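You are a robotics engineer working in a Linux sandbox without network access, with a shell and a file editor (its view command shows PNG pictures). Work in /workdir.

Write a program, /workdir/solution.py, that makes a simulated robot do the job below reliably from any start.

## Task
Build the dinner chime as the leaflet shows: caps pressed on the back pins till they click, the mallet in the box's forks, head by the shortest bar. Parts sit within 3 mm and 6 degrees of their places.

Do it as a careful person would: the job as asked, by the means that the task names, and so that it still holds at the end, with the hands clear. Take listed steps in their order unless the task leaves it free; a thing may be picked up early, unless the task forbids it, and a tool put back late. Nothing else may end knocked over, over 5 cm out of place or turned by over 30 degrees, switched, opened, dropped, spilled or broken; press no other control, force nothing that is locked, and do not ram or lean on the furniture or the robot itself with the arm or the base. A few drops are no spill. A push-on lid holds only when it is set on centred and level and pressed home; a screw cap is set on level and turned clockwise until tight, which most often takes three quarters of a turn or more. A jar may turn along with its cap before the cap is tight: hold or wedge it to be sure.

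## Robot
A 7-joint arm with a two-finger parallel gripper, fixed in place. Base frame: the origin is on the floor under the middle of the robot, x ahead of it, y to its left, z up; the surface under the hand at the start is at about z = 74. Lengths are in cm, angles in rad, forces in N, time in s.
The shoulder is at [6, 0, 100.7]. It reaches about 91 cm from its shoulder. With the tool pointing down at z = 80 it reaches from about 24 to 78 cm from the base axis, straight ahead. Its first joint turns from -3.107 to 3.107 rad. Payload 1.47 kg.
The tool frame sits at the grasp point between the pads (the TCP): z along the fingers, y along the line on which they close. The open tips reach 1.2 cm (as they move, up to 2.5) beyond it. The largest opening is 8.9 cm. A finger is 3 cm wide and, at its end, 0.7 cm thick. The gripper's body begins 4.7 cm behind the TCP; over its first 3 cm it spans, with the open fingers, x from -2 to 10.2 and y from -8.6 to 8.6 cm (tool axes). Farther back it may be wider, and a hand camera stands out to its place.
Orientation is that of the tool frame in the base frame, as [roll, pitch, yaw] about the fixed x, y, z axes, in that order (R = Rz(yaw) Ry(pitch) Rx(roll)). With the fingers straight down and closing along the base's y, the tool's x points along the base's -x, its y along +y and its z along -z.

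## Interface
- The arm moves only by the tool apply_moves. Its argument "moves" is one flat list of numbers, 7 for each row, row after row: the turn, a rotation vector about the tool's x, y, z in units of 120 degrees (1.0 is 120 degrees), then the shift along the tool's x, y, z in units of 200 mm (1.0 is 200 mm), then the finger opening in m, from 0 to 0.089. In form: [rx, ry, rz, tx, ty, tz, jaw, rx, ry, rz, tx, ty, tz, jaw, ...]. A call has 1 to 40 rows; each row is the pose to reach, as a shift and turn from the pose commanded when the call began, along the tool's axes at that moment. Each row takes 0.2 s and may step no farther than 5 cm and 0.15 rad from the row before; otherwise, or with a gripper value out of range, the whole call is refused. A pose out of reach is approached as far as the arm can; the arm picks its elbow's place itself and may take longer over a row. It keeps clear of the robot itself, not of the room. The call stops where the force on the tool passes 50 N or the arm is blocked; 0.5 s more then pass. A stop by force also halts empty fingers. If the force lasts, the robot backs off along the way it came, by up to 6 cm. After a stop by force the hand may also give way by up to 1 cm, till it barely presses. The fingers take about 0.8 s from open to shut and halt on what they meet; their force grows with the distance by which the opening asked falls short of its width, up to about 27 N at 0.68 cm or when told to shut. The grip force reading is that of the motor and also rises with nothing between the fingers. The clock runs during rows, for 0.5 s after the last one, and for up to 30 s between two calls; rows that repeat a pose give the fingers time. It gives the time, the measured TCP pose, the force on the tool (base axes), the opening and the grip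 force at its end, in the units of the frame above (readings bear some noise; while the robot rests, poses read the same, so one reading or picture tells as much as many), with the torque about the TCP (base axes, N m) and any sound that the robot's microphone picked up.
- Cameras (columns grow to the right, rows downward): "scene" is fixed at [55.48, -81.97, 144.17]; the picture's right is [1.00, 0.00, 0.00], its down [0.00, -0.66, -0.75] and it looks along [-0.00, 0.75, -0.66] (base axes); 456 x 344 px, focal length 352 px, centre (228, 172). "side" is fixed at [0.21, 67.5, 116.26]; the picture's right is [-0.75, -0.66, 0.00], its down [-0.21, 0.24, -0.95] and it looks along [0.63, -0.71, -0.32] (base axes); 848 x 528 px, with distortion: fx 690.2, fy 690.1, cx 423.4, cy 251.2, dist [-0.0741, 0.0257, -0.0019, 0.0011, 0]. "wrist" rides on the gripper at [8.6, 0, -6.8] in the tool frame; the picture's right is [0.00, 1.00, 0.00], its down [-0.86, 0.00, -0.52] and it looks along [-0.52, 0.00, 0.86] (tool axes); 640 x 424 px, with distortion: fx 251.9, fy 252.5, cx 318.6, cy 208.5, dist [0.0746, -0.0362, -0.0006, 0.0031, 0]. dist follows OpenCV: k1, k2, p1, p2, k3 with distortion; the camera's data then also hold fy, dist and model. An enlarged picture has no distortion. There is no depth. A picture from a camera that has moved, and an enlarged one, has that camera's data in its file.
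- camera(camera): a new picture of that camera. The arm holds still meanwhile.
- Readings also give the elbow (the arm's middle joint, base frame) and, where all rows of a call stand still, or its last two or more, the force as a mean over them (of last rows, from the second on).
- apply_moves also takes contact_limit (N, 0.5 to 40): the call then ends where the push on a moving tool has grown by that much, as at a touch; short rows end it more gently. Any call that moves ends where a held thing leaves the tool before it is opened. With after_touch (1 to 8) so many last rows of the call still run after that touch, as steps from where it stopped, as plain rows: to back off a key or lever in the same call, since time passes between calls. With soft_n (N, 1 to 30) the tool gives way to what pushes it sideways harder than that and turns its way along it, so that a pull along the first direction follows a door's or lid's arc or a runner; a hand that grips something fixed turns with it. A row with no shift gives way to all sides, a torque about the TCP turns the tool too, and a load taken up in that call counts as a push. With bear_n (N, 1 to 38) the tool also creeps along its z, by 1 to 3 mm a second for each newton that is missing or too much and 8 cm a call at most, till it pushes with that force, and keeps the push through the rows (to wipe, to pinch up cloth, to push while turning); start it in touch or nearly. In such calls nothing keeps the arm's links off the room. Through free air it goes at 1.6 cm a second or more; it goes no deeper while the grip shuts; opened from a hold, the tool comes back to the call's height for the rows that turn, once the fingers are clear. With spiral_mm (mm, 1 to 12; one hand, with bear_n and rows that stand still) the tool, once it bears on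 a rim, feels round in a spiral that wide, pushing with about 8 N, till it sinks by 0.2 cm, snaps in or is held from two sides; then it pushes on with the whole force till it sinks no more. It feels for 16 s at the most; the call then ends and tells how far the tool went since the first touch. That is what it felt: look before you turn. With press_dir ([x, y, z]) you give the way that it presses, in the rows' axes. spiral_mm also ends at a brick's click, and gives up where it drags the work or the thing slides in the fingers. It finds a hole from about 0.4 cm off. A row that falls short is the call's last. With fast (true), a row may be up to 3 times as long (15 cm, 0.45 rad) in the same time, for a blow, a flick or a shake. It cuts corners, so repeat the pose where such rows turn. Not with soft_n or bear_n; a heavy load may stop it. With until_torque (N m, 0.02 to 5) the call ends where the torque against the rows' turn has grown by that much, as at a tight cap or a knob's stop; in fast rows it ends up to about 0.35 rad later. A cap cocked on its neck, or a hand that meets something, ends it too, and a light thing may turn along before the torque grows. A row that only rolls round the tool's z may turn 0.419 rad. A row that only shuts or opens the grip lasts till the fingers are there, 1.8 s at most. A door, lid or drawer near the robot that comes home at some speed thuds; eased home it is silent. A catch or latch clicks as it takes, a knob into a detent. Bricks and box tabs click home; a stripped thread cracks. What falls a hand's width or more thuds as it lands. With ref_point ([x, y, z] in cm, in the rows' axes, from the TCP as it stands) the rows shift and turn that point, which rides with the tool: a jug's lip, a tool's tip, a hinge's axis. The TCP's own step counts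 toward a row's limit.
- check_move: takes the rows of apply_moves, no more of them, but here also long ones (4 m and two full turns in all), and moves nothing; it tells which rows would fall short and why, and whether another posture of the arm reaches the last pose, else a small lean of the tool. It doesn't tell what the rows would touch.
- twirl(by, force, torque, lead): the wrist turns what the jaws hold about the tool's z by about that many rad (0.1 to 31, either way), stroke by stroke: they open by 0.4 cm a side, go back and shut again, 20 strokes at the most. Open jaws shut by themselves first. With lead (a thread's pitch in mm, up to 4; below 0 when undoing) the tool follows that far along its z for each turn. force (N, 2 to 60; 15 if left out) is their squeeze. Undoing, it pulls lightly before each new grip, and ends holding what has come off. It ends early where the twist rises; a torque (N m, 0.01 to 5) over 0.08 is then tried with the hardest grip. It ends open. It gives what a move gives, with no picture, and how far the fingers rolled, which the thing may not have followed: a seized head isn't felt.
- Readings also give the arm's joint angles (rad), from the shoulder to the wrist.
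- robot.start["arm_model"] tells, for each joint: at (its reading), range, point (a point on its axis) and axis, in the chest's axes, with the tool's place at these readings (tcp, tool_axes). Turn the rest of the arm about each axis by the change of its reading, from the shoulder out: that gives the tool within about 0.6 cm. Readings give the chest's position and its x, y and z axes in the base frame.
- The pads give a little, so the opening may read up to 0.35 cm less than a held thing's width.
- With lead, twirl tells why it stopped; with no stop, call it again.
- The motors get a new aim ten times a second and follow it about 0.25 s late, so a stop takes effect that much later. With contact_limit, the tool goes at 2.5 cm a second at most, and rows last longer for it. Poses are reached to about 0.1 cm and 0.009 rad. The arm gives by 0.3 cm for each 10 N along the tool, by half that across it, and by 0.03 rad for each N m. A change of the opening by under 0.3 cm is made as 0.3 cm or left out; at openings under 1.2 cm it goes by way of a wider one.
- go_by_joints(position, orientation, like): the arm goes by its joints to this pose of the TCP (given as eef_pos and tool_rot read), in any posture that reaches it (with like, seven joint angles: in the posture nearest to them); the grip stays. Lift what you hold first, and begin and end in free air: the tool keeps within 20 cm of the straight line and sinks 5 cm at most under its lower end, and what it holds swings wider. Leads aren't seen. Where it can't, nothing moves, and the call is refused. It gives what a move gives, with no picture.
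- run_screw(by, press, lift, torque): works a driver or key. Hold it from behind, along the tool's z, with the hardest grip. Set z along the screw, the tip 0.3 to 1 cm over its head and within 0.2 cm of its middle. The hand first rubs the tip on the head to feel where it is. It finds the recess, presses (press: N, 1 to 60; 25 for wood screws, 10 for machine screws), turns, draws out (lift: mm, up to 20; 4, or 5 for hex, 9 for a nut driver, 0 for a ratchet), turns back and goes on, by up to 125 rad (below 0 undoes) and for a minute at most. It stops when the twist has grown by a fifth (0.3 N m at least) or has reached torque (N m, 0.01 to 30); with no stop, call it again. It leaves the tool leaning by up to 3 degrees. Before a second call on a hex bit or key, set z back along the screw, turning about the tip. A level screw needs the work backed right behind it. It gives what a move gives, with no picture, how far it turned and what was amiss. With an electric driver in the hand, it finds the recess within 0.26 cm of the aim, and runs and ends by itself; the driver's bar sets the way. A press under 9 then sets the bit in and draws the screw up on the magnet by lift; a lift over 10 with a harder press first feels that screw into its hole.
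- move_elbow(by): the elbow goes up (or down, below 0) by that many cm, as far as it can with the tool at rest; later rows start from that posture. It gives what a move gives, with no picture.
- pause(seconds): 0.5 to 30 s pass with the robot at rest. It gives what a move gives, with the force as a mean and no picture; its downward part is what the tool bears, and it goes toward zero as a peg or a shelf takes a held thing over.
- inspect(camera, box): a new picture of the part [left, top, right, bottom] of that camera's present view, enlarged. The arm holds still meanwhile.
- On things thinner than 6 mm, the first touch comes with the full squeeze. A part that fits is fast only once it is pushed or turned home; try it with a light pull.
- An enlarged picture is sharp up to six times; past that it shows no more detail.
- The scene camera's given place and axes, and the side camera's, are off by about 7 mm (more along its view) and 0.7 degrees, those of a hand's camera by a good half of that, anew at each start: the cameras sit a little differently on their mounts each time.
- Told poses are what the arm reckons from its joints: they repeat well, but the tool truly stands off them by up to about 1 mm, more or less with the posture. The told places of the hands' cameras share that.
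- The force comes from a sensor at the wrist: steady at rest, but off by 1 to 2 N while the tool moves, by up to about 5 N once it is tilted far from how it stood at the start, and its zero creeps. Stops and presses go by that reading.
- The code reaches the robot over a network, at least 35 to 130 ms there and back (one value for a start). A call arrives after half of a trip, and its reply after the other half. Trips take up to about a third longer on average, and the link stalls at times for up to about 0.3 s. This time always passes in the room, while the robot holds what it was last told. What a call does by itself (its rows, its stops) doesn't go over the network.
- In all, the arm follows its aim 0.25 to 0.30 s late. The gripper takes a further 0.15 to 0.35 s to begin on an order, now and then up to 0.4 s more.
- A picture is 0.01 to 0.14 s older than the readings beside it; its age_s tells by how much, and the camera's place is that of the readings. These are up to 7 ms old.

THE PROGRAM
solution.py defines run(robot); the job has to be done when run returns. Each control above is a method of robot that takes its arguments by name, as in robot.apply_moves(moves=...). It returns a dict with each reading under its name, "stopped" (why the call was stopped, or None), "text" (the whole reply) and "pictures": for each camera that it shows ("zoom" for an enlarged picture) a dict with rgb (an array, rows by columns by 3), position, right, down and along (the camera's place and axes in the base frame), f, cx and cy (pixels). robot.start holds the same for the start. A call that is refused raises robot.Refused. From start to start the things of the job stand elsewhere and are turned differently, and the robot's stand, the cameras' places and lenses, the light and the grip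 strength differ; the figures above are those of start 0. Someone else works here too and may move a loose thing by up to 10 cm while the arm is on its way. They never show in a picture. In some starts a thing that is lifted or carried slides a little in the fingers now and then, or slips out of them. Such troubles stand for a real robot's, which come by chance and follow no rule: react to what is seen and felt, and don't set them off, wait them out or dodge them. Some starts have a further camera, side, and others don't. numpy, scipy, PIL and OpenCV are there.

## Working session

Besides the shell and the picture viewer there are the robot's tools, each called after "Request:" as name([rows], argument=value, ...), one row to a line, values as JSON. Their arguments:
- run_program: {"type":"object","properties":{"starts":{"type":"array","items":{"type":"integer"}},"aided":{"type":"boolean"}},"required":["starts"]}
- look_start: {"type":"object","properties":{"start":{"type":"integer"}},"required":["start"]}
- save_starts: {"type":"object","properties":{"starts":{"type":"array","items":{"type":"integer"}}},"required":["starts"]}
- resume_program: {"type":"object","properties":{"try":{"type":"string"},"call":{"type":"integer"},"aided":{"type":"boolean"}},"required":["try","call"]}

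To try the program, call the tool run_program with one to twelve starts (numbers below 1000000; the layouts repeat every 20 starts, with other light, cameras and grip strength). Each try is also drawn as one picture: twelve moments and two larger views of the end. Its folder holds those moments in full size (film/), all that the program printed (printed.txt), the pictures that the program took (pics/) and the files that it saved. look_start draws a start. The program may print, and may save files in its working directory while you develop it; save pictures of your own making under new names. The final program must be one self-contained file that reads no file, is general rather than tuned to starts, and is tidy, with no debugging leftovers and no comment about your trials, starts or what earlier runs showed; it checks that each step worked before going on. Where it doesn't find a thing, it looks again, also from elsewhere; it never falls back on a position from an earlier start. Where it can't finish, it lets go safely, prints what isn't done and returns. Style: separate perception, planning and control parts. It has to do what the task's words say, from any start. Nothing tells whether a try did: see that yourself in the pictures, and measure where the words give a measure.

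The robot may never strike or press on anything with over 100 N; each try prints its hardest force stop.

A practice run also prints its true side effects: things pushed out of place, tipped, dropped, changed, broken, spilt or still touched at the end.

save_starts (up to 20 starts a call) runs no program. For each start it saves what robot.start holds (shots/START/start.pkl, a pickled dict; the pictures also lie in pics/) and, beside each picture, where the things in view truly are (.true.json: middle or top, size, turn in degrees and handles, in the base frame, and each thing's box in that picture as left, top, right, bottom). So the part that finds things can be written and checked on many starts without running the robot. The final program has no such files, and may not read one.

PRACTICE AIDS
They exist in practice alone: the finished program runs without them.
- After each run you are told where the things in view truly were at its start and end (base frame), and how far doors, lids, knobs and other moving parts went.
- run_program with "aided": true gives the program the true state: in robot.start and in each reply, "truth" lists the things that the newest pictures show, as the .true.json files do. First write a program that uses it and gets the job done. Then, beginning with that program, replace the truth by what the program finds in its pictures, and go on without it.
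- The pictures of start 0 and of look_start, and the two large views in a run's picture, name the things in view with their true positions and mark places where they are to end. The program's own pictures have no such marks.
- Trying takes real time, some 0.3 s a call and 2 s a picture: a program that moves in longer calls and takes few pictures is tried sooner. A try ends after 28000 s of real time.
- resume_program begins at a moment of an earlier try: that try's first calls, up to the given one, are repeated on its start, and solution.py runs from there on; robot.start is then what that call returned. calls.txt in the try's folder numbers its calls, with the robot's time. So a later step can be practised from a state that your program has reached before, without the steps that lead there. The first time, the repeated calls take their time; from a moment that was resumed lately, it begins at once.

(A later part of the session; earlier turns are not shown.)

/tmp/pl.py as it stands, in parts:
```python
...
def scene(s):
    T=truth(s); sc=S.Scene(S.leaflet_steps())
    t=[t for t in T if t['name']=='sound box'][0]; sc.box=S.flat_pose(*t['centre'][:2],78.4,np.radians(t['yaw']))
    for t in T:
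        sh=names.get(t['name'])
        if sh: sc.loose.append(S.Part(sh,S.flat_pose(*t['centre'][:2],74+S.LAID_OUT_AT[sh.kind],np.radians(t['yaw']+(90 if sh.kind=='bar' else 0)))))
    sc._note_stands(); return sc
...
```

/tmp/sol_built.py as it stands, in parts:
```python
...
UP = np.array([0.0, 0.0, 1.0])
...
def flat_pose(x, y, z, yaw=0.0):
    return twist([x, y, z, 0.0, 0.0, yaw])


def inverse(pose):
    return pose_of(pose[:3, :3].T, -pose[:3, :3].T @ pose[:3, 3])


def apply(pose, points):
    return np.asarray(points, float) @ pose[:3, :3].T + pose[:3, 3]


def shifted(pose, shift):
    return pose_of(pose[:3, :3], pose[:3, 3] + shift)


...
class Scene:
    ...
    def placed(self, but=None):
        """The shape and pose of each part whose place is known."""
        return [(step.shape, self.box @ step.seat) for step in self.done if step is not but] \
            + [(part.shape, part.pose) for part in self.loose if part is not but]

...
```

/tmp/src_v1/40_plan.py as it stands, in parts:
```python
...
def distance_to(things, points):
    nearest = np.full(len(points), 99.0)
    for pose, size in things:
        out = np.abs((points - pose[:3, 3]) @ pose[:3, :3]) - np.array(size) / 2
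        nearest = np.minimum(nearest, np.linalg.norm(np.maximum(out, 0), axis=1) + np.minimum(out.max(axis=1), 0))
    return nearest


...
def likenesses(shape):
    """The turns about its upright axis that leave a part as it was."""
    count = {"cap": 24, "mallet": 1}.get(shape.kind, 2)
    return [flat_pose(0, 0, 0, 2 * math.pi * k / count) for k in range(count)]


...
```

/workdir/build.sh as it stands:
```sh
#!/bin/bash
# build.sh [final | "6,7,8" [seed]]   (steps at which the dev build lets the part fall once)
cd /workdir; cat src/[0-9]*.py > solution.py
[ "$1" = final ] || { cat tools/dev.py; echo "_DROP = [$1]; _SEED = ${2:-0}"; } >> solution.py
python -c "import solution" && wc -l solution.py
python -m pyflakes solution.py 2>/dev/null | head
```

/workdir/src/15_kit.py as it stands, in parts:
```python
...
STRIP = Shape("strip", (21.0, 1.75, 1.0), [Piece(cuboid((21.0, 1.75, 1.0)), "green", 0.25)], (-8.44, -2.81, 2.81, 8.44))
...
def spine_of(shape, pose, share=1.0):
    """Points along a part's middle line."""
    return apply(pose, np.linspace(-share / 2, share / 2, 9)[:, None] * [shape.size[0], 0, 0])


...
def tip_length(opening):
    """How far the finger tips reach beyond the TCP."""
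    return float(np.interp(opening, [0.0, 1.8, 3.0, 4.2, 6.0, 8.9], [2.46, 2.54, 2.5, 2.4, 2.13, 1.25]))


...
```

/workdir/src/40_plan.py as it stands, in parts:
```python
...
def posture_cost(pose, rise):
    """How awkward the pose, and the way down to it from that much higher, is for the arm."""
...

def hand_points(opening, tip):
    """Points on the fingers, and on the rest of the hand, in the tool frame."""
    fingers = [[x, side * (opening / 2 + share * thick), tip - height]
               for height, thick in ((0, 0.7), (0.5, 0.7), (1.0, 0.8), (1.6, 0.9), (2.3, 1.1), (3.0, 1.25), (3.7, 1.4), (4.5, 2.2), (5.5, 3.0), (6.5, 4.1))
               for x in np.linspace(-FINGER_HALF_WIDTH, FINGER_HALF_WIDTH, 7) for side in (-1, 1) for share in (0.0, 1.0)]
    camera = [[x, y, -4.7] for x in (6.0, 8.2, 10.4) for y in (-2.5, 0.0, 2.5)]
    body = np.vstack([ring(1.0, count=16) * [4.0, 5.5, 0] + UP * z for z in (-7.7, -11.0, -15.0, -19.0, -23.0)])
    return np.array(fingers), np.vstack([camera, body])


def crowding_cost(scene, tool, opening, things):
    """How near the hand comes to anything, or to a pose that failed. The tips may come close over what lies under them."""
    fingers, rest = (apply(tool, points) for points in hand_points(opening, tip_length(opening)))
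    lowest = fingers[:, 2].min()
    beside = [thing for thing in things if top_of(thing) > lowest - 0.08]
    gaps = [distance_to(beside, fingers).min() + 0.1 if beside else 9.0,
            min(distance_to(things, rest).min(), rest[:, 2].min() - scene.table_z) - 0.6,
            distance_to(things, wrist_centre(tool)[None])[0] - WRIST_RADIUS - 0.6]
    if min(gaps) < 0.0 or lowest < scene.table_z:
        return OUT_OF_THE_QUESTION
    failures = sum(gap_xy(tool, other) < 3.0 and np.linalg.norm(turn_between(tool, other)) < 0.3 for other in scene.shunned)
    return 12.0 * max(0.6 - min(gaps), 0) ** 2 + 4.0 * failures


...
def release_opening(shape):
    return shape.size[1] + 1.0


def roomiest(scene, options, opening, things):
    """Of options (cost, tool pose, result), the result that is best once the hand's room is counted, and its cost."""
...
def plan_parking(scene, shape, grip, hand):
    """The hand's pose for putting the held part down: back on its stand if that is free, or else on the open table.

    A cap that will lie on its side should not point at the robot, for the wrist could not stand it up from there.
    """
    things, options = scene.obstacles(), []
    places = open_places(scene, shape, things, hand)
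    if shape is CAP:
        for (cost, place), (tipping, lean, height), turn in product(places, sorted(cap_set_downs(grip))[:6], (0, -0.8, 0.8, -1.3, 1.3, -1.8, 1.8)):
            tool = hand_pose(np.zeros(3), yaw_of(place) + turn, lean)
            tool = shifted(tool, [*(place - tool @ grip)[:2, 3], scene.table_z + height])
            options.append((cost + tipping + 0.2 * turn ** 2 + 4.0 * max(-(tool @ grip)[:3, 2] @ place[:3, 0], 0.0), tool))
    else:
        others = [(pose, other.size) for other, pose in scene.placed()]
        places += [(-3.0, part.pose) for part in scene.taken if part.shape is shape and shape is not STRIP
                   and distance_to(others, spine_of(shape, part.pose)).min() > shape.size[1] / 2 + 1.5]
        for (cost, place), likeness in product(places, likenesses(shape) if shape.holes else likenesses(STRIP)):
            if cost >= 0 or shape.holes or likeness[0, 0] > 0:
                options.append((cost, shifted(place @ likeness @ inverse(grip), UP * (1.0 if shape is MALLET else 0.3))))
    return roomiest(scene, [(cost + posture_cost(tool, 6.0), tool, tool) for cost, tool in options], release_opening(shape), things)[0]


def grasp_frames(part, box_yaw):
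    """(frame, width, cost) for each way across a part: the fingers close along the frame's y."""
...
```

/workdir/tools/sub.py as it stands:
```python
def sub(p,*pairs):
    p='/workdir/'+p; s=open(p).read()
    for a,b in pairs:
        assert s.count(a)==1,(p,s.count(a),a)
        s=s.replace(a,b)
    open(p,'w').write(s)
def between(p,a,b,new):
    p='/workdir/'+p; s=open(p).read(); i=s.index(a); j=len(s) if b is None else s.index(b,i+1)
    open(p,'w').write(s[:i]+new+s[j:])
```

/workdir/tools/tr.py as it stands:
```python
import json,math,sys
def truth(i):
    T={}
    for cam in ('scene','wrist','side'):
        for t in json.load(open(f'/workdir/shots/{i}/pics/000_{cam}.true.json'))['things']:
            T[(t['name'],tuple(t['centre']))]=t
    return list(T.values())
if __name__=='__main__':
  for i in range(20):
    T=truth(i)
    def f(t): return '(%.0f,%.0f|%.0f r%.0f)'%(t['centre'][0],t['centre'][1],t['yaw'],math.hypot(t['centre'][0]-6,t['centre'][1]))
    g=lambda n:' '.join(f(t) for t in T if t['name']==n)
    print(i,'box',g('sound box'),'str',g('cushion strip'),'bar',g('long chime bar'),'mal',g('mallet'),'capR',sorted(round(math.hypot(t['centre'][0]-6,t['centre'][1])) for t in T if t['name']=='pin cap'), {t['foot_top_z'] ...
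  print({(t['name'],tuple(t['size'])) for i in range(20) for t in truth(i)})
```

```bash
cd /workdir && cat src/30_scene.py src/27_stray.py
```

```text
# ---------------------------------------------------------------------------------------------------------------------
# Perception: what is known of the table
# ---------------------------------------------------------------------------------------------------------------------

@dataclass(eq=False)
class Part:
    shape: Shape
    pose: np.ndarray
    quality: float = 0.0
    seen_in: View = None
    strayed: bool = False   # it does not lie as the kit is laid out


@dataclass
class Scene:
    """The box, the parts still lying about, the places that others were taken from, and the steps done."""
    wanted: list
    table_z: float = TABLE_Z
    box: np.ndarray = None
    loose: list = field(default_factory=list)
    taken: list = field(default_factory=list)
    done: list = field(default_factory=list)
    stands: dict = field(default_factory=dict)
    shunned: list = field(default_factory=list)     # hand poses that did not work out

    @property
    def top_z(self):
        return self.table_z + BOX_HEIGHT

    @property
    def open_steps(self):
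        return [step for step in self.wanted if step not in self.done]

    def level(self, box):
        return flat_pose(*box[:2, 3], self.top_z, yaw_of(box))

    def lying(self, shape):
        return [part for part in self.loose if part.shape is shape]

    def needed(self, shape):
        return sum(step.shape is shape for step in self.open_steps)

    def is_free(self, step):
        """Whether a seated part could be taken off again."""
        if step.shape is STRIP:
            return not any(other.shape in BARS for other in self.done)
        if step.shape in BARS:
            return not any(other.shape is CAP and abs(other.seat[0, 3] - step.seat[0, 3]) < 1.0 for other in self.done)
        return step.shape is MALLET

    def near_box(self, point):
        return np.linalg.norm(point - self.box[:3, 3]) < 20.0

    def placed(self, but=None):
        """The shape and pose of each part whose place is known."""
        return [(step.shape, self.box @ step.seat) for step in self.done if step is not but] \
            + [(part.shape, part.pose) for part in self.loose if part is not but]

    def poses_of(self, kind):
        return [pose for shape, pose in self.placed() if shape.kind == kind]

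    def screens_of(self, kind):
        return [hull for shape, pose in self.placed() if shape.kind == kind for hull in envelope(shape, pose, 0.15)]

    def take_up(self, part):
        self.loose.remove(part)
        if not part.strayed:
            self.taken.append(part)

    # The box

    def fork_screens(self, box):
        return [apply(box, cuboid((1.3, 2.6, 2.8), (x, MALLET_SEAT[1], 1.4))) for x in FORK_XS]

    def fit_box(self, guess, view, screens, reaches):
        """Its height is left a little free, since the arm's own reckoning varies that much with its posture."""
        fit = fit_shape(assembly(self.done), self.level(guess), [view], (0.5, 0.5, 0.1, 0.001, 0.001, 0.03), reaches,
                        self.fork_screens(guess) + list(screens))
        return fit if fit.support > 0.72 and max(fit.spread[:2]) < 0.1 and abs(fit.pose[2, 3] - self.top_z) < 0.35 else None

    def follow_box(self, view, screens=()):
        """Sharpen the box's pose from a view, or find where it has gone; tells whether the view shows it well."""
        fit = self.fit_box(self.box, view, screens, (0.6, 0.3, 0.15, 0.08))
        if fit is None:
            found = find_box(view, self.top_z, yaw_of(self.box))
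            fit = found and self.fit_box(found.pose, view, screens, (1.0, 0.6, 0.3, 0.15, 0.08))
        if fit is not None:
            self.box = flat_pose(*fit.pose[:3, 3], yaw_of(fit.pose))
        return fit is not None

    def misfit(self, step, pose):
        """How far a part is from its seat, as a shift in the box's frame and an angle."""
        local = inverse(self.box) @ pose
        axis = 2 if step.shape is CAP else 0
        alike = local[:3, axis] @ step.seat[:3, axis]
        if step.shape.holes:
            alike = min(abs(alike), abs(local[2, 2]))
        return local[:3, 3] - step.seat[:3, 3], math.acos(np.clip(alike, -1, 1))

    def sight_seated(self, step, view):
        """The pose in which the view shows a part on its seat, if it does."""
        layers = ("strip", "bar", "cap")
        above = layers[layers.index(step.shape.kind) + 1:] if step.shape.kind in layers else ()
        screens = self.fork_screens(self.box) + [hull for kind in above for hull in self.screens_of(kind)]
        fit = fit_resting(step.shape, self.box @ step.seat, view, (0.5, 0.3, 0.15, 0.1), screens)
        shift, angle = self.misfit(step, fit.pose)
        near = np.linalg.norm(shift) < (0.9 if step.shape is MALLET else 0.35) and angle < rad(4)
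        return fit.pose if near and fit.support > 0.6 and fit.seen > 0.15 else None

    # The loose parts

    def update(self, view):
        """Take over what a view shows of the loose parts: where they lie now, and which are gone."""
        for kind in dict.fromkeys(step.shape.kind for step in self.open_steps):
            for shape, fit in find_parts(view, kind, self.table_z + LAID_OUT_AT[kind]):
                if self.needed(shape) and self._may_lie_at(shape, fit.pose, view):
                    self._note(Part(shape, fit.pose, fit.support * min(fit.seen, 0.8), view))
        box = [apply(self.box, cuboid((28.0, 26.0, 8.0), (0, 0, -0.5)))]
        for part in [part for part in self.loose if part.seen_in is not view]:
            share = view.share(part.shape.pieces[0].shade, spine_of(part.shape, part.pose, 0.8), box)
            if share is not None and share < 0.15 and np.linalg.norm(part.pose[:3, 3] - view.eye) < 45:
                self.loose.remove(part)
        self._note_stands()

    def follow(self, part, view):
        """Sharpen a part's pose from a near view; tells whether it is still there and lies as it was thought to."""
        if part.seen_in is not view:
            fit = fit_resting(replace(part.shape, play=0.04), part.pose, view) if part.shape is not CAP \
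                else fit_resting(CAP, part.pose, view, (0.8, 0.4, 0.2, 0.1, 0.05))
            if fit.support > (0.6 if part.strayed else 0.75) and fit.seen > 0.3 and max(fit.spread[:2]) < 0.1:
                part.pose, part.seen_in = fit.pose, view
        return part.seen_in is view

    def unexplained(self, view, shape):
        """The places on the table of patches that have this part's shade and belong to no known part."""
        known = self.screens_of(shape.kind)
        area = shape.size[0] * shape.size[1]
        return [blob.centre for blob in find_blobs(view, SHADE_OF[shape.kind], self.table_z + 1.0)
                if 0.3 * area < blob.area < 4.0 * area and view.sees(blob.centre[None], known)[0]]

    def _may_lie_at(self, shape, pose, view):
        """Parts on the box, the strays and the drawings on the leaflet are not parts as they are laid out."""
        x, y, _ = np.abs(apply(inverse(self.box), pose[:3, 3]))
        hulls = [apply(self.box, cuboid((BOX_SIZE[0] - 3, BOX_SIZE[1] - 3, 3.0), (0, 0, 1.5)))]
        hulls += [hull for part in self.loose if part.strayed and part.shape.kind == shape.kind
                  for hull in envelope(part.shape, part.pose)]
        if x < BOX_SIZE[0] / 2 and y < BOX_SIZE[1] / 2 or any(behind_hull(view.eye, hull, pose[None, :3, 3])[0] for hull in hulls):
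            return False
        return shape is not CAP or (view.share("table", apply(pose, ring(2.2))) or 0) > 0.25

    def _note(self, new):
        """A sighting sharpens the known part at that place; one elsewhere has to be clear or wanted to count."""
        known = sorted(self.lying(new.shape), key=lambda part: gap_xy(part.pose, new.pose))
        if known and gap_xy(known[0].pose, new.pose) < 1.5:
            old = known[0]
            if new.quality > min(old.quality - 0.1, 0.7) and not old.strayed:
                turn = wrap(yaw_of(new.pose) - yaw_of(old.pose))
                turn = 0.0 if new.shape is CAP else turn if new.shape is MALLET else wrap(2 * turn) / 2
                old.pose = flat_pose(*new.pose[:3, 3], yaw_of(old.pose) + turn)
                old.quality, old.seen_in = new.quality, new.seen_in
        elif len(known) < self.needed(new.shape):
            self.loose.append(new)
        elif new.quality > 0.72:
            if known[0].seen_in is not new.seen_in and gap_xy(known[0].pose, new.pose) < 12 and new.shape is not CAP \
                    and (len(known) == 1 or distance_to([(known[0].pose, new.shape.size)], new.pose[None, :3, 3])[0] < 1.0):
                self.loose.remove(known[0])
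            self.loose.append(new)

    def _note_stands(self):
        """The rack lies under the bars and the holder under the mallet, as long as those have not been taken."""
        bars = [part.pose for part in self.loose if part.shape.kind == "bar" and not part.strayed]
        if len(bars) == len(BARS):
            centre = np.mean([pose[:2, 3] for pose in bars], axis=0)
            rack = flat_pose(*centre, self.table_z, yaw_of(bars[0]) + math.pi / 2)
            self.stands["rack"] = [(rack @ flat_pose(0, y, RACK_HEIGHT / 2), (23.0, 1.2, RACK_HEIGHT)) for y in (-4.0, 4.0)] \
                + [(rack @ flat_pose(x, 0, 0.3), (1.2, 9.2, 0.6)) for x in (-10.6, 10.6)]
        for mallet in self.lying(MALLET):
            if not mallet.strayed:
                holder = flat_pose(*mallet.pose[:2, 3], self.table_z, yaw_of(mallet.pose))
                self.stands["holder"] = [(holder @ flat_pose(-0.3, 0, 0.25), (14.5, 3.6, 0.5))] \
                    + [(holder @ flat_pose(x, 0, 1.6), (1.0, 2.3, 3.2)) for x in (-6.52, 5.98)]

    def obstacles(self, but=None):
        """Everything that the hand has to keep off, as (pose, size) of cuboids. It cannot get under a part either."""
        things = [(self.box @ flat_pose(0, 0, -BOX_HEIGHT / 2), BOX_SIZE[:2] + (BOX_HEIGHT,))]
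        things += [(self.box @ flat_pose(x, MALLET_SEAT[1], 1.35), (1.0, 2.3, 2.7)) for x in FORK_XS]
        things += [(self.box @ flat_pose(*pin_xy(column, back), PIN_HEIGHT / 2), (0.5, 0.5, PIN_HEIGHT))
                   for column in range(4) for back in (False, True)]
        things += [thing for stand in self.stands.values() for thing in stand]
        for shape, pose in self.placed(but):
            under = pose[2, 3] - self.table_z if tilt_of(pose) < rad(2) else 0.0
            things.append((shifted(pose, -UP * under / 2), np.add(shape.size, UP * under)))
            if shape is MALLET:
                things.append((pose @ flat_pose(HEAD_X, 0, 0), (2 * HEAD_RADIUS,) * 3))
        return things

    def depth_on_table(self, points):
        """How far the points lie within the area spanned by all that stands or has stood on the table."""
        things = self.obstacles() + [(part.pose, part.shape.size) for part in self.taken]
        area = cv2.convexHull(np.vstack([apply(pose, cuboid(size))[:, :2] for pose, size in things]).astype(np.float32))
        return np.array([cv2.pointPolygonTest(area, (float(x), float(y)), True) for x, y, _ in points])


def top_of(thing):
    return apply(thing[0], cuboid(thing[1]))[:, 2].max()


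def distance_to(things, points):
    nearest = np.full(len(points), 99.0)
    for pose, size in things:
        out = np.abs((points - pose[:3, 3]) @ pose[:3, :3]) - np.array(size) / 2
        nearest = np.minimum(nearest, np.linalg.norm(np.maximum(out, 0), axis=1) + np.minimum(out.max(axis=1), 0))
    return nearest


# ---------------------------------------------------------------------------------------------------------------------
# Perception: parts that have strayed and may lie anyhow
# ---------------------------------------------------------------------------------------------------------------------

def carve_lumps(views, shape, centre, radius, table_z, screens):
    """Clouds of points round a centre that have the part's shade from all sides, the likeliest first."""
    cell = 0.35
    across = np.arange(-radius, radius, cell)
    grid = np.stack(np.meshgrid(centre[0] + across, centre[1] + across, table_z + np.arange(0.2, 9.0, cell), indexing="ij"), axis=-1)
    points = grid.reshape(-1, 3)
    alike = np.array([view.sample(view.shade(SHADE_OF[shape.kind]), view.project(points)[0].reshape(len(across), -1, 2)).ravel() > 0.5
                      for view in views])
    some = np.flatnonzero(alike.sum(axis=0) >= 2)
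    seen = np.array([view.sees(points[some], screens, border=0) for view in views])
    votes, against = (seen & alike[:, some]).sum(axis=0), (seen & ~alike[:, some]).sum(axis=0)
    score = np.zeros(len(points))
    score[some] = np.where(votes >= 2, votes - 0.5 * against, 0.0)
    labels, count = ndimage.label(score.reshape(grid.shape[:3]) > 0, np.ones((3, 3, 3)))
    lumps = []
    for label in range(1, count + 1):
        members = np.flatnonzero(labels.ravel() == label)
        levels = [level for level in (3.0, 2.0, 1.5) if (score[members] >= level).sum() * cell ** 3 > 0.12 * np.prod(shape.size)]
        if levels:
            cloud = points[members[score[members] >= levels[0]]]
            lumps.append((np.linalg.norm(cloud.mean(axis=0)[:2] - centre[:2]) - 20.0 * levels[0], cloud))
    return [cloud for _, cloud in sorted(lumps, key=lambda lump: lump[0])]


def find_dots(view, shade):
    """The directions in which a view shows small dark spots within a material."""
    kernel = cv2.getStructuringElement(cv2.MORPH_ELLIPSE, (13, 13))
    around, within = (cv2.morphologyEx(image, cv2.MORPH_CLOSE, kernel) for image in (view.light, view.shade(shade)))
    _, _, stats, centres = cv2.connectedComponentsWithStats(((view.light < 0.72 * around) & (within > 0.5)).astype(np.uint8))
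    small = (stats[:, [cv2.CC_STAT_WIDTH, cv2.CC_STAT_HEIGHT]].max(axis=1) <= 14) & (stats[:, cv2.CC_STAT_AREA] >= 3)
    return [unit(point - view.eye) for point in view.on_plane(centres[small], 0.0)] if small.any() else []


def along_axis(middle, axis):
    """The pose with its x along the axis and its y level."""
    y = unit(np.cross(UP, axis))
    return pose_of(np.column_stack([axis, y, np.cross(axis, y)]), middle)


def poses_by_holes(shape, views, table_z):
    """The poses in which two neighbouring holes of a part would be at dark spots that two views agree on."""
    dots = {view: find_dots(view, shape.pieces[0].shade) for view in views}
    poses = []
    for one, other in combinations(views, 2):
        holes = []
        for ray, other_ray in product(dots[one], dots[other]):
            lengths = np.linalg.lstsq(np.column_stack([ray, -other_ray]), other.eye - one.eye, rcond=None)[0]
            here, there = one.eye + lengths[0] * ray, other.eye + lengths[1] * other_ray
            if np.linalg.norm(here - there) < 0.25 and table_z < here[2] < table_z + 12.0:
                holes.append((here + there) / 2)
        for first, second in combinations(holes, 2):
            axis = unit(second - first)
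            if abs(np.linalg.norm(second - first) - (shape.holes[1] - shape.holes[0])) < 0.3 and abs(axis[2]) < 0.8:
                for x in np.add(shape.holes[:-1], shape.holes[1:]) / 2:
                    pose = along_axis((first + second) / 2, axis) @ flat_pose(x, 0, -shape.size[2] / 2)
                    if all(gap_xy(pose, known) > 0.6 or abs(axis @ known[:3, 0]) < 0.99 for known in poses):
                        poses.append(pose)
    return poses


def poses_by_cloud(shape, cloud):
    """The ways in which a long part might fill a cloud of points."""
    middle = cloud.mean(axis=0)
    axis = np.linalg.svd(cloud - middle, full_matrices=False)[2][0]
    rolls = {"strip": (0, 90), "bar": (0, 35, -35, 70, -70), "mallet": (0,)}[shape.kind]
    return [along_axis(middle, sign * axis) @ twist([0, 0, 0, rad(roll), 0, 0])
            for sign in ((1, -1) if shape is MALLET else (1,)) for roll in rolls]


def settled(shape, pose, table_z):
    """The fitted pose, right side up as far as the part's symmetry goes, and on the table if it is nearly so."""
    if shape is MALLET:
        return along_axis(pose[:3, 3], pose[:3, 0])
    if shape is CAP:
        tilt = min((0.0, math.pi / 2, math.pi), key=lambda rest: abs(tilt_of(pose) - rest))
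        if abs(tilt_of(pose) - tilt) > rad(12):
            return pose
        pose = flat_pose(*pose[:3, 3], math.atan2(pose[1, 2], pose[0, 2])) @ twist([0, 0, 0, 0, tilt, 0])
    else:
        pose = pose if pose[2, 2] >= 0 else pose @ twist([0, 0, 0, math.pi, 0, 0])
        if abs(pose[2, 0]) > rad(1.2):
            return pose
        pose = pose @ twist([0, 0, 0, *pose[:3, :3].T @ np.cross(pose[:3, 0], pose[:3, 0] * [1, 1, 0])])
    over_table = apply(pose, shape.pieces[0].points)[:, 2].min() - table_z
    return shifted(pose, -UP * over_table) if over_table < 0.3 else pose


def aligned(view, shape, pose):
    """A twin of the view with its camera shifted till the part appears at the pose, for the arm's reckoning is not that fine."""
    fit = fit_shape(shape, pose, [view], (0.15, 0.15, 0.15, 0.001, 0.001, 0.001), (0.3, 0.12))
    shift, sight = pose[:3, 3] - fit.pose[:3, 3], unit(pose[:3, 3] - view.eye)
    twin = copy(view)
    twin.told = shifted(view.told, shift - (shift @ sight) * sight)
    return twin


def merit_of(fit):
    return fit.support * min(fit.seen / 0.5, 1.0) - 0.05 * fit.error


def fit_stray_cap(cloud, views, screens):
    """The best fit of a cap to the place of a cloud of points: upright, on its head or on its side."""
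    def fit_from(pose):
        twins = views
        for reaches in ((0.6, 0.3), (0.25, 0.15)):
            pose = fit_shape(CAP, pose, twins, (0.6, 0.6, 0.6, 0.1, 0.1, 0.001), reaches, screens).pose
            twins = [aligned(view, CAP, pose) for view in views]
        return fit_shape(CAP, pose, twins, (0.2, 0.2, 0.2, 0.2, 0.2, 0.001), (0.15, 0.08, 0.04), screens)

    turns = [(0, 0), (0, 180)] + [(yaw, 90) for yaw in range(0, 360, 30)]
    fits = [fit_from(flat_pose(*cloud.mean(axis=0), rad(yaw)) @ twist([0, 0, 0, 0, rad(tilt), 0])) for yaw, tilt in turns]
    return max(fits, key=lambda fit: merit_of(fit) - 0.1 * sum(bore_agreement(view, fit.pose) < 0 for view in views))


def fit_long_stray(shape, guesses, views, known):
    """The best fit of a long part from these guesses, other than to the known ones. If it is level, it lies on a face."""
    def fit_from(guess, roll=0.001):
        return fit_shape(shape, guess, views, (2.0, 0.6, 0.6, roll, 0.05, 0.05), (1.0, 0.5, 0.25, 0.15, 0.1))

    def merit(fit):
        taken = any(distance_to([(pose, shape.size)], apply(fit.pose, [(-4, 0, 0), (4, 0, 0)])).max() < 0.1 for pose in known)
        return 0.0 if taken else merit_of(fit) - 0.1 * (0.1 < abs(fit.pose[2, 1]) < 0.97)

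    fits = sorted(map(fit_from, guesses), key=merit, reverse=True)
    best = max(fits + [fit_from(fit.pose @ flat_pose(slide, 0, 0)) for fit in fits[:2] for slide in np.arange(-7.5, 7.6, 1.5)], key=merit)
    if shape.holes and (abs(best.pose[2, 0]) > rad(2) or best.support < 0.5):
        rolled = [fit_from(best.pose @ twist([slide, 0, 0, roll, 0, 0]), 0.2) for roll in (-0.3, 0.3) for slide in (-2.0, 0.0, 2.0)]
        best = max([best] + [fit for fit in rolled if merit_of(fit) > merit_of(best) + 0.04], key=merit_of)
    return best if merit(best) else replace(best, support=0.0)


def stray_places(scene, shape, views, spot):
    """Where round a spot the views suggest that the part lies, the likeliest place first."""
    places = [cloud.mean(axis=0) for cloud in carve_lumps(views, shape, spot, 22.0, scene.table_z, scene.screens_of(shape.kind))]
    guesses = poses_by_holes(shape, views, scene.table_z) if shape.holes else []
    fit = fit_long_stray(shape, guesses, views, scene.poses_of(shape.kind)) if guesses else None
    return ([fit.pose[:3, 3]] if fit and fit.support > 0.5 else []) + places


def find_stray(scene, shape, views, place):
    """The pose of a part that lies anyhow at about this place, or None."""
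    screens = scene.screens_of(shape.kind)
    clouds = carve_lumps(views, shape, place, 0.8 * shape.size[0] + 2.0, scene.table_z, screens)
    if shape is CAP:
        fit = fit_stray_cap(clouds[0], views, screens) if clouds else None
    else:
        guesses = (poses_by_holes(shape, views, scene.table_z) if shape.holes else []) + (poses_by_cloud(shape, clouds[0]) if clouds else [])
        fit = fit_long_stray(shape, guesses, views, scene.poses_of(shape.kind)) if guesses else None
    return settled(shape, fit.pose, scene.table_z) if fit and fit.support > 0.5 and fit.seen > 0.3 else None
```

```bash
cd /workdir && cat /tmp/pp.py; echo ------; cat /tmp/pl.py; echo -----; cat tools/dev.py; echo ----; cat tools/data.py; ls runs
```

```text
exec(open('/tmp/pl.py').read().split("if __name__")[0])
for s in range(20):
    sc=scene(s); o=[]; t0=time.time()
    for i,st in enumerate(sc.wanted):
        p=sc.lying(st.shape)[0]; g=S.plan_grasp(sc,p,st,0.) if i in (0,1,2,6,10) else None
        sc.take_up(p)
        if g:
            if i in (2,10): keep=sc.taken; sc.taken=[S.Part(S.CAP,q.pose) if q is p else q for q in keep]
            t=S.plan_parking(sc,st.shape,g.grip,sc.box)
            if i in (2,10): sc.taken=keep
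            if t is None: o.append(st.shape.kind+' NONE')
            else:
                q=t@g.grip; sp=S.spine_of(st.shape,q); o.append('%s(%.0f %.0f) room %.1f d %.0f'%(st.shape.kind[0],*q[:2,3],S.distance_to(sc.obstacles(),sp).min()-st.shape.size[1]/2,sc.depth_on_table(sp).min()))
        sc.done.append(st)
    print(s,'%.0fs'%(time.time()-t0),' | '.join(o))
------
import sys; sys.path.insert(0,'/workdir/tools')
from data import *
import time
S=load(); np.set_printoptions(precision=1,suppress=True)
names={'cushion strip':S.STRIP,'pin cap':S.CAP,'mallet':S.MALLET,'longest chime bar':S.BARS[0],'long chime bar':S.BARS[1],'short chime bar':S.BARS[2],'shortest chime bar':S.BARS[3]}
def scene(s):
    T=truth(s); sc=S.Scene(S.leaflet_steps())
    t=[t for t in T if t['name']=='sound box'][0]; sc.box=S.flat_pose(*t['centre'][:2],78.4,np.radians(t['yaw']))
    for t in T:
        sh=names.get(t['name'])
        if sh: sc.loose.append(S.Part(sh,S.flat_pose(*t['centre'][:2],74+S.LAID_OUT_AT[sh.kind],np.radians(t['yaw']+(90 if sh.kind=='bar' else 0)))))
    sc._note_stands(); return sc
if __name__=='__main__':
  for s in range(20):
    sc=scene(s); o=[]; t0=time.time()
    for st in sc.wanted:
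        G=[(S.plan_grasp(sc,p,st,0.),p) for p in sc.lying(st.shape)]; G=[g for g in G if g[0]]
        if not G:
            p=sc.lying(st.shape)[0]; r=S.plan_rake(sc,p); o.append(st.shape.kind+':NONE '+str(r and (r[0][:3,3],np.degrees(S.hand_angles(r[0])),S.stretch(r[0]))))
        else:
            g,p=min(G,key=lambda g:g[0].cost); h,l,r=np.degrees(S.hand_angles(g.tool))
            if g.cost>1.8: o.append('%s c%.1f l%.0f r%.0f t%.0f x%.1f w%.1f s%.1f'%(st.shape.kind,g.cost,l,r,np.degrees(S.wrist_turn(g.tool)),g.grip[0,3],g.opening,S.stretch(g.tool)))
        sc.take_up(p); sc.done.append(st)
    if o: print(s,'%.0fs'%(time.time()-t0),' | '.join(o))
-----


# ===== development logger (not part of the final file) =====
import warnings as _w; _w.simplefilter('ignore', UserWarning)
import pickle as _pickle, traceback as _tb, json as _json
np.set_printoptions(precision=2, suppress=True, linewidth=200)
_LOG = []; _VIEWS = []; _STATE = {'n': 0, 't': 0.0, 'job': None, 'truth': None}
def _log(*a): _LOG.append('[%d %.0fs] ' % (_STATE['n'], _STATE['t']) + ' '.join(str(x) for x in a))
def _p(T): return '(%.2f %.2f %.2f|%.1f %.1f %.1f)' % (*T[:3, 3], *np.degrees(Rotation.from_matrix(T[:3, :3]).as_euler('xyz')))
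def _d(a, b):
    t = inverse(a) @ b
    return '<%.2f %.2f %.2f|%.1f %.1f %.1f>' % (*t[:3, 3], *np.degrees(turn_between(np.eye(4), t)))
class _Robot:
    def __init__(s, r): s._r = r; s.start = r.start; s.Refused = r.Refused
    def __getattr__(s, name):
        f = getattr(s._r, name)
        def g(**k):
            r = f(**k); _STATE['n'] += 1; _STATE['t'] = r.get('time_s', _STATE['t']); _STATE['truth'] = r.get('truth') or _STATE['truth']
            if name not in ('camera', 'inspect'):
                extra = [l for l in r['text'].split('\n') if l.split(':')[0] not in ('time_s', 'eef_pos', 'tool_rot', 'wrist_force', 'mean force', 'ft_torque', 'opening', 'grasp_force', 'joint angles', 'elbow', 'chest position', 'chest axes') and not l.startswith('joints allow')]
                _log('  ', name[:5], len(k.get('moves', [])) // 7, {a: b for a, b in k.items() if a != 'moves'} or '', r.get('eef_pos'), 'F', r.get('wrist_force'), 'o', r.get('opening'), 'g', r.get('grasp_force'), 'J', ' '.join('%.1f' % v for v in r['joint angles'][2:]), 'e%.0f' % r['elbow'][2], ' / '.join(e.replace('the force on the tool changed by as much as was asked', 'TOUCH').split('; the commanded')[0][:150] for e in extra))
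            return r
        return g
def _wrap(owner, name, show):
    glob = owner is None
    f = globals()[name] if glob else getattr(owner, name)
    def g(*a, **k):
        r = f(*a, **k); show(r, *a, **k); return r
    if glob: globals()[name] = g
    else: setattr(owner, name, g)
def _pre(owner, name, show):
    f = getattr(owner, name)
    def g(*a, **k):
        show(*a, **k); return f(*a, **k)
    setattr(owner, name, g)
def _view(r, eye, picture, *a):
    j = _STATE['job']; r.n = _STATE['n']; sc = j.scene
    _VIEWS.append(dict({k: v for k, v in picture.items() if k != 'rgb'}, n=r.n, tool=r.tool, opening=eye.arm.opening, mount=eye.mount.error.copy(), box=sc.box, table_z=sc.table_z,
                       grip=j.grip, holding=getattr(eye.arm.holding, 'size', None), done=[sc.wanted.index(s) for s in sc.done], truth=_STATE['truth'],
                       loose=[(p.shape.size, p.pose) for p in sc.loose]))
_wrap(Eye, '_view', _view)
_fs = fit_shape
def fit_shape(shape, guess, views, *a, **k):
    r = _fs(shape, guess, views, *a, **k)
    import sys
    who = sys._getframe(1).f_code.co_name
    if who == 'fit_resting': who = sys._getframe(2).f_code.co_name
    if who not in ('<listcomp>', '<genexpr>', 'find_box', 'find_parts', 'fit_in_hand', 'fit_anyhow', 'fit_from', 'aligned', 'fit_long_stray'):
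        _log(who, shape.kind, _p(r.pose), _d(guess, r.pose), 'sup %.2f seen %.2f err %.2f' % (r.support, r.seen, r.error), 'sd', (r.spread * [10, 10, 10, 57, 57, 57]))
    return r
_wrap(None, 'fit_in_hand', lambda r, shape, grip, view, *a: _log('in_hand', shape.kind, _p(inverse(view.tool) @ r.pose), _d(view.tool @ grip, r.pose), 'sup %.2f seen %.2f err %.2f' % (r.support, r.seen, r.error), 'sd', (r.spread * [10, 10, 10, 57, 57, 57])))
def _true_in_hand(r, shape, grip, view, *a):
    T = _STATE['truth']
    if T:
        t = min(T, key=lambda t: np.linalg.norm(np.array(t['centre']) - r.pose[:3, 3]))
        _log('   TRUE', t['name'], 'in tool', apply(inverse(view.tool), t['centre']), 'est-true', r.pose[:3, 3] - t['centre'], 'tilt', t['tilt'], 'est %.1f' % np.degrees(tilt_of(r.pose)))
_wrap(None, 'fit_in_hand', _true_in_hand)
_wrap(Scene, 'update', lambda r, sc, view, *a, **k: _log('update', view.n, ' '.join('%s%.0f(%.1f %.1f q%.2f)' % (p.shape.kind[0], p.shape.size[0], *p.pose[:2, 3], p.quality) for p in sc.loose if p.seen_in is view), 'n', len(sc.loose)))
_wrap(None, 'plan_grasp', lambda r, sc, part, *a, **k: _log('plan', part.shape.kind, _p(part.pose), r and ('c%.1f' % r.cost, np.degrees(hand_angles(r.tool)), 't%.0f s%.1f' % (np.degrees(wrist_turn(r.tool)), stretch(r.tool)), _p(r.grip))))
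_pre(Job, 'place', lambda j, step: _log('=====', step.name, 'table_z %.2f' % j.scene.table_z))
for _n in ('seat', 'take', 'put_down', 'rake', 'drag', 'nudge', 'press_home', 'confirm', 'check', 'true_up_mallet'): _pre(Job, _n, lambda j, *a, _n=_n, **k: _log('--', _n))
_pre(Job, 'examine', lambda j, shape, spot: _log('-- examine', shape.kind, spot))
_wrap(None, 'carve_lumps', lambda r, *a: _log('lumps', [(c.mean(axis=0), len(c)) for c in r[:4]]))
def _any(r, *a):
    if __import__('sys')._getframe(2).f_code.co_name != 'find_stray': return
    _log('anyhow', _p(r.pose), 'tilt %.0f sup %.2f seen %.2f err %.2f' % (np.degrees(tilt_of(r.pose)), r.support, r.seen, r.error))
    T = _STATE['truth']
    if T:
        t = min(T, key=lambda t: np.linalg.norm(np.array(t['centre']) - r.pose[:3, 3])); _log('   TRUE', t['name'], t['centre'], 'tilt', t['tilt'], 'yaw', t['yaw'])
_wrap(None, 'fit_stray_cap', _any); _wrap(None, 'fit_long_stray', _any)
_travel = Arm.travel; _DROPPED = set()
def _dropping_travel(arm, goal, opening=None):
    import sys
    job = _STATE['job']; key = len(job.scene.done)
    if arm.holding is not None and key in _DROP and key not in _DROPPED and sys._getframe(2).f_code.co_name == 'seat':
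        _DROPPED.add(key); rng = np.random.default_rng(int(abs(arm.robot.start['eef_pos'][0]) * 100) + key + _SEED)
        rows = plan_path(arm.pose, arm.turn, goal, 3.0, 0.11); k = int(rng.integers(0, len(rows)))
        if k > 12: arm._send(rows[:k - 6]); rows = rows[k - 6:]; k = 6
        rows = (rows + [goal] * 4)[:k + 4]; moves = []
        for i, pose in enumerate(rows):
            s = inverse(arm.pose) @ pose
            moves += [*turn_between(np.eye(4), s) / rad(120), *s[:3, 3] / 20.0, 0.0 if i < k else (arm.holding.size[1] + 0.6) / 100]
        _log('FORCED DROP', k); arm._note(arm.robot.apply_moves(moves=[float(v) for v in moves])); arm._send([arm.pose] * 6)
    return _travel(arm, goal, opening)
Arm.travel = _dropping_travel
_print = print
def print(*a): _log('PRINT', *a); _print('[%d]' % _STATE['n'], *a)
_init = Job.__init__
def _newinit(self, robot): _init(self, robot); _STATE['job'] = self
Job.__init__ = _newinit
_run = run
def run(robot):
    try: _run(_Robot(robot))
    except Exception: _log(_tb.format_exc()); _print(_tb.format_exc()[-600:])
    finally:
        open('log.txt', 'w').write('\n'.join(_LOG) + '\n'); _pickle.dump(_VIEWS, open('views.pkl', 'wb'))
        _print('t %.0f calls %d done %d' % (_STATE['t'], _STATE['n'], len(_STATE['job'].scene.done)))
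----
import pickle,glob,re,numpy as np,sys
sys.path.insert(0,'/workdir/tools')
from tr import truth
def sets(pat='runs/00[67]*/log.pkl'):
    for f in sorted(glob.glob('/workdir/'+pat)):
        s=int(re.search(r'start(\d+)',f).group(1))
        yield s,pickle.load(open(f,'rb')),truth(s%20)
def load(*parts):
    import types
    m=types.ModuleType('sol'); sys.modules['sol']=m
    src=''.join(open(f).read() for f in sorted(glob.glob('/workdir/src/[0-9]*.py')))
    open('/tmp/sol_built.py','w').write(src)
    exec(compile(src,'/tmp/sol_built.py','exec'),m.__dict__); return m
def run_views(S,run,only=None):
    import cv2
    F=[f for f in sorted(glob.glob(f'/workdir/runs/{run}/pics/*.png'),key=lambda f:int(f.split('/')[-1].split('_')[0])) if not f.split('/')[-1].startswith('000')]
    P=pickle.load(open(f'/workdir/runs/{run}/views.pkl','rb')); F=F[len(F)-len(P):]; assert len(F)==len(P),(len(F),len(P))
    out=[]
    for p,f in zip(P,F):
        p['zoom']='zoom' in f; p['file']=f
        if only is None or only(p): p['rgb']=cv2.imread(f)[:,:,::-1]; out.append(p)
    return out
def mkview(S,p):
    m=S.Mount(); m.error=p['mount']; v=S.View(p,p['tool'],p['opening'],m); v.n=p['n']; return v
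def shape_of(S,size):
    return min([S.STRIP,S.CAP,S.MALLET]+S.BARS,key=lambda s:abs(s.size[0]-size[0])+abs(s.size[1]-size[1]))
002_start1
003_start0
004_start0
005_start0
006_start22
006_start28
006_start31
006_start37
007_start21
007_start23
007_start24
007_start26
007_start32
007_start33
007_start34
007_start35
008_start0
008_start21
008_start23
008_start28
009_start41
009_start44
009_start45
009_start46
009_start47
009_start49
009_start50
009_start51
009_start52
009_start53
009_start54
009_start55
010_start49
011_start49
012_start2
013_start46
013_start62
014_start46
015_start62
016_start41
016_start44
016_start45
016_start46
016_start47
016_start49
017_start44
017_start45
017_start46
018_start43
018_start44
018_start45
018_start46
019_start100
019_start102
019_start107
019_start113
```

```bash
cd /workdir && cat > /tmp/e1.py <<'EOF'
import sys; sys.path.insert(0,'/workdir/tools')
from sub import *
between('src/40_plan.py', '''        others = [(pose, other.size) for other, pose in scene.placed()]''', '''    return roomiest(scene, [(cost + posture_cost(tool, 6.0), tool, tool)''',
'''        others = [(pose, other.size) for other, pose in scene.placed()]
        stands = [part.pose for part in scene.taken if part.shape is shape and shape is not STRIP
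                  and distance_to(others, spine_of(shape, part.pose)).min() > shape.size[1] / 2 + 1.5]
        places = [(cost, place @ flat_pose(0, 0, 0, turn)) for cost, place in places for turn in (0.0, math.pi)] \\
            + [(-3.0, stand @ likeness) for stand in stands for likeness in likenesses(shape)]
        load = np.vstack([hand_points(release_opening(shape))[0], *(apply(grip, piece.points) for piece in shape.pieces)])
        for cost, place in places:
            tool = place @ inverse(grip)
            options.append((cost, shifted(tool, UP * (0.15 + max(scene.table_z - apply(tool, load)[:, 2].min(), 0.0)))))
''')
sub('src/40_plan.py', ('''def hand_points(opening, tip):
    """Points on the fingers, and on the rest of the hand, in the tool frame."""
''','''def hand_points(opening):
    """Points on the fingers, and on the rest of the hand, in the tool frame."""
    tip = tip_length(opening)
'''), ('hand_points(opening, tip_length(opening))','hand_points(opening)'))
EOF
cat tools/sub.py; python /tmp/e1.py; grep -n "hand_points" src/*.py; sed -n '/^def plan_parking/,/^def grasp_frames/p' src/40_plan.py; python /tmp/pp.py
```

```text
def sub(p,*pairs):
    p='/workdir/'+p; s=open(p).read()
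    for a,b in pairs:
        assert s.count(a)==1,(p,s.count(a),a)
        s=s.replace(a,b)
    open(p,'w').write(s)
def between(p,a,b,new):
    p='/workdir/'+p; s=open(p).read(); i=s.index(a); j=len(s) if b is None else s.index(b,i+1)
    open(p,'w').write(s[:i]+new+s[j:])
src/40_plan.py:106:def hand_points(opening):
src/40_plan.py:119:    fingers, rest = (apply(tool, points) for points in hand_points(opening))
src/40_plan.py:215:        load = np.vstack([hand_points(release_opening(shape))[0], *(apply(grip, piece.points) for piece in shape.pieces)])
def plan_parking(scene, shape, grip, hand):
    """The hand's pose for putting the held part down: back on its stand if that is free, or else on the open table.

    A cap that will lie on its side should not point at the robot, for the wrist could not stand it up from there.
    """
    things, options = scene.obstacles(), []
    places = open_places(scene, shape, things, hand)
    if shape is CAP:
        for (cost, place), (tipping, lean, height), turn in product(places, sorted(cap_set_downs(grip))[:6], (0, -0.8, 0.8, -1.3, 1.3, -1.8, 1.8)):
            tool = hand_pose(np.zeros(3), yaw_of(place) + turn, lean)
            tool = shifted(tool, [*(place - tool @ grip)[:2, 3], scene.table_z + height])
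            options.append((cost + tipping + 0.2 * turn ** 2 + 4.0 * max(-(tool @ grip)[:3, 2] @ place[:3, 0], 0.0), tool))
    else:
        others = [(pose, other.size) for other, pose in scene.placed()]
        stands = [part.pose for part in scene.taken if part.shape is shape and shape is not STRIP
                  and distance_to(others, spine_of(shape, part.pose)).min() > shape.size[1] / 2 + 1.5]
        places = [(cost, place @ flat_pose(0, 0, 0, turn)) for cost, place in places for turn in (0.0, math.pi)] \
            + [(-3.0, stand @ likeness) for stand in stands for likeness in likenesses(shape)]
        load = np.vstack([hand_points(release_opening(shape))[0], *(apply(grip, piece.points) for piece in shape.pieces)])
        for cost, place in places:
            tool = place @ inverse(grip)
            options.append((cost, shifted(tool, UP * (0.15 + max(scene.table_z - apply(tool, load)[:, 2].min(), 0.0)))))
    return roomiest(scene, [(cost + posture_cost(tool, 6.0), tool, tool) for cost, tool in options], release_opening(shape), things)[0]


def grasp_frames(part, box_yaw):
0 1s s(60 -24) room 4.2 d 5 | s(59 -27) room 8.0 d 4 | b(59 -27) room 7.2 d 5 | c(56 -25) room 6.9 d 11 | m(60 -31) room 6.5 d 9
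1 1s s(47 -16) room 5.4 d 8 | s(47 -16) room 5.4 d 8 | b(47 -16) room 4.9 d 9 | c(47 -23) room 6.9 d 9 | m(59 -27) room 6.5 d 9
2 1s s(33 -53) room 2.8 d 5 | b(33 -53) room 2.5 d 6 | c(31 -50) room 7.7 d 9 | m(34 -55) room 7.8 d 7
3 1s s(44 -15) room 4.6 d 5 | s(43 -19) room 6.4 d 6 | b(48 -21) room 4.4 d 8 | c(49 -31) room 7.6 d 9 | m(50 -29) room 7.5 d 8
4 2s s(37 -35) room 5.8 d 10 | s(37 -31) room 8.3 d 8 | b(37 -31) room 7.6 d 9 | c(45 -26) room 6.7 d 10 | m(26 -46) room 7.4 d 8
5 1s s(47 -16) room 5.5 d 8 | s(47 -16) room 5.5 d 8 | b(45 -20) room 6.1 d 6 | c(64 12) room 6.4 d 8 | m(60 -31) room 7.2 d 9
6 1s s(59 -27) room 1.9 d 7 | s(54 -28) room 3.6 d 3 | b(54 -28) room 3.0 d 4 | c(57 -29) room 4.9 d 11 | m(60 -31) room 6.3 d 6
7 1s s(47 -4) room 4.2 d 4 | s(49 -11) room 3.9 d 5 | b(46 -11) room 5.9 d 3 | c(60 -14) room 6.7 d 11 | m(60 -14) room 6.9 d 5
8 1s s(37 -31) room 5.5 d 7 | s(34 -34) room 8.0 d 9 | b(32 -36) room 7.5 d 11 | c(29 -45) room 7.3 d 15 | m(29 -45) room 7.3 d 12
9 1s s(59 -27) room 3.2 d 6 | s(59 -17) room 5.2 d 7 | b(59 -17) room 4.5 d 8 | c(54 -22) room 8.1 d 10 | m(61 -21) room 8.9 d 8
10 1s s(61 -28) room 6.4 d 8 | s(59 -27) room 7.2 d 6 | b(59 -27) room 6.4 d 7 | c(59 -27) room 7.2 d 14 | m(61 -28) room 6.5 d 7
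11 1s s(63 -25) room 3.4 d 6 | s(59 -27) room 3.6 d 7 | b(59 -27) room 3.3 d 8 | c(65 -26) room 6.9 d 13 | m(61 -28) room 7.5 d 8
12 1s s(60 -31) room 3.9 d 11 | s(55 -32) room 2.4 d 5 | b(53 -30) room 4.0 d 5 | c(46 -29) room 6.6 d 8 | m(55 -32) room 6.9 d 8
13 1s s(63 -25) room 3.8 d 9 | s(61 -28) room 5.4 d 8 | b(61 -28) room 5.6 d 9 | c(54 -28) room 6.6 d 11 | m(61 -28) room 6.8 d 9
14 2s s(39 -33) room 6.0 d 5 | s(39 -33) room 6.0 d 5 | b(39 -33) room 5.3 d 5 | c(30 -54) room 7.9 d 12 | m(31 -57) room 7.8 d 6
15 1s s(48 -42) room 3.8 d 6 | s(45 -44) room 6.0 d 4 | b(45 -44) room 5.3 d 4 | c(51 -33) room 6.7 d 9 | m(57 -41) room 7.9 d 9
16 1s s(60 -24) room 2.6 d 3 | s(60 -31) room 5.5 d 4 | b(60 -31) room 4.8 d 5 | c(59 -27) room 6.7 d 12 | m(61 -28) room 8.0 d 5
17 1s s(46 -9) room 5.5 d 1 | s(63 -25) room 5.0 d 3 | b(63 -25) room 4.3 d 4 | c(59 17) room 6.4 d 10 | m(63 -25) room 6.5 d 4
18 1s s(57 -23) room 3.6 d 9 | s(56 -25) room 4.3 d 7 | b(56 -25) room 4.6 d 8 | c(56 -25) room 5.9 d 13 | m(59 -27) room 7.4 d 8
19 1s s(34 -55) room 5.1 d 5 | s(31 -57) room 7.8 d 4 | b(31 -57) room 7.1 d 5 | c(30 -54) room 7.8 d 12 | m(29 -61) room 9.7 d 8
```

```bash
cd /workdir && ./build.sh "0,1,2,3,4,5,10" 2
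```

```text
2115 solution.py
```

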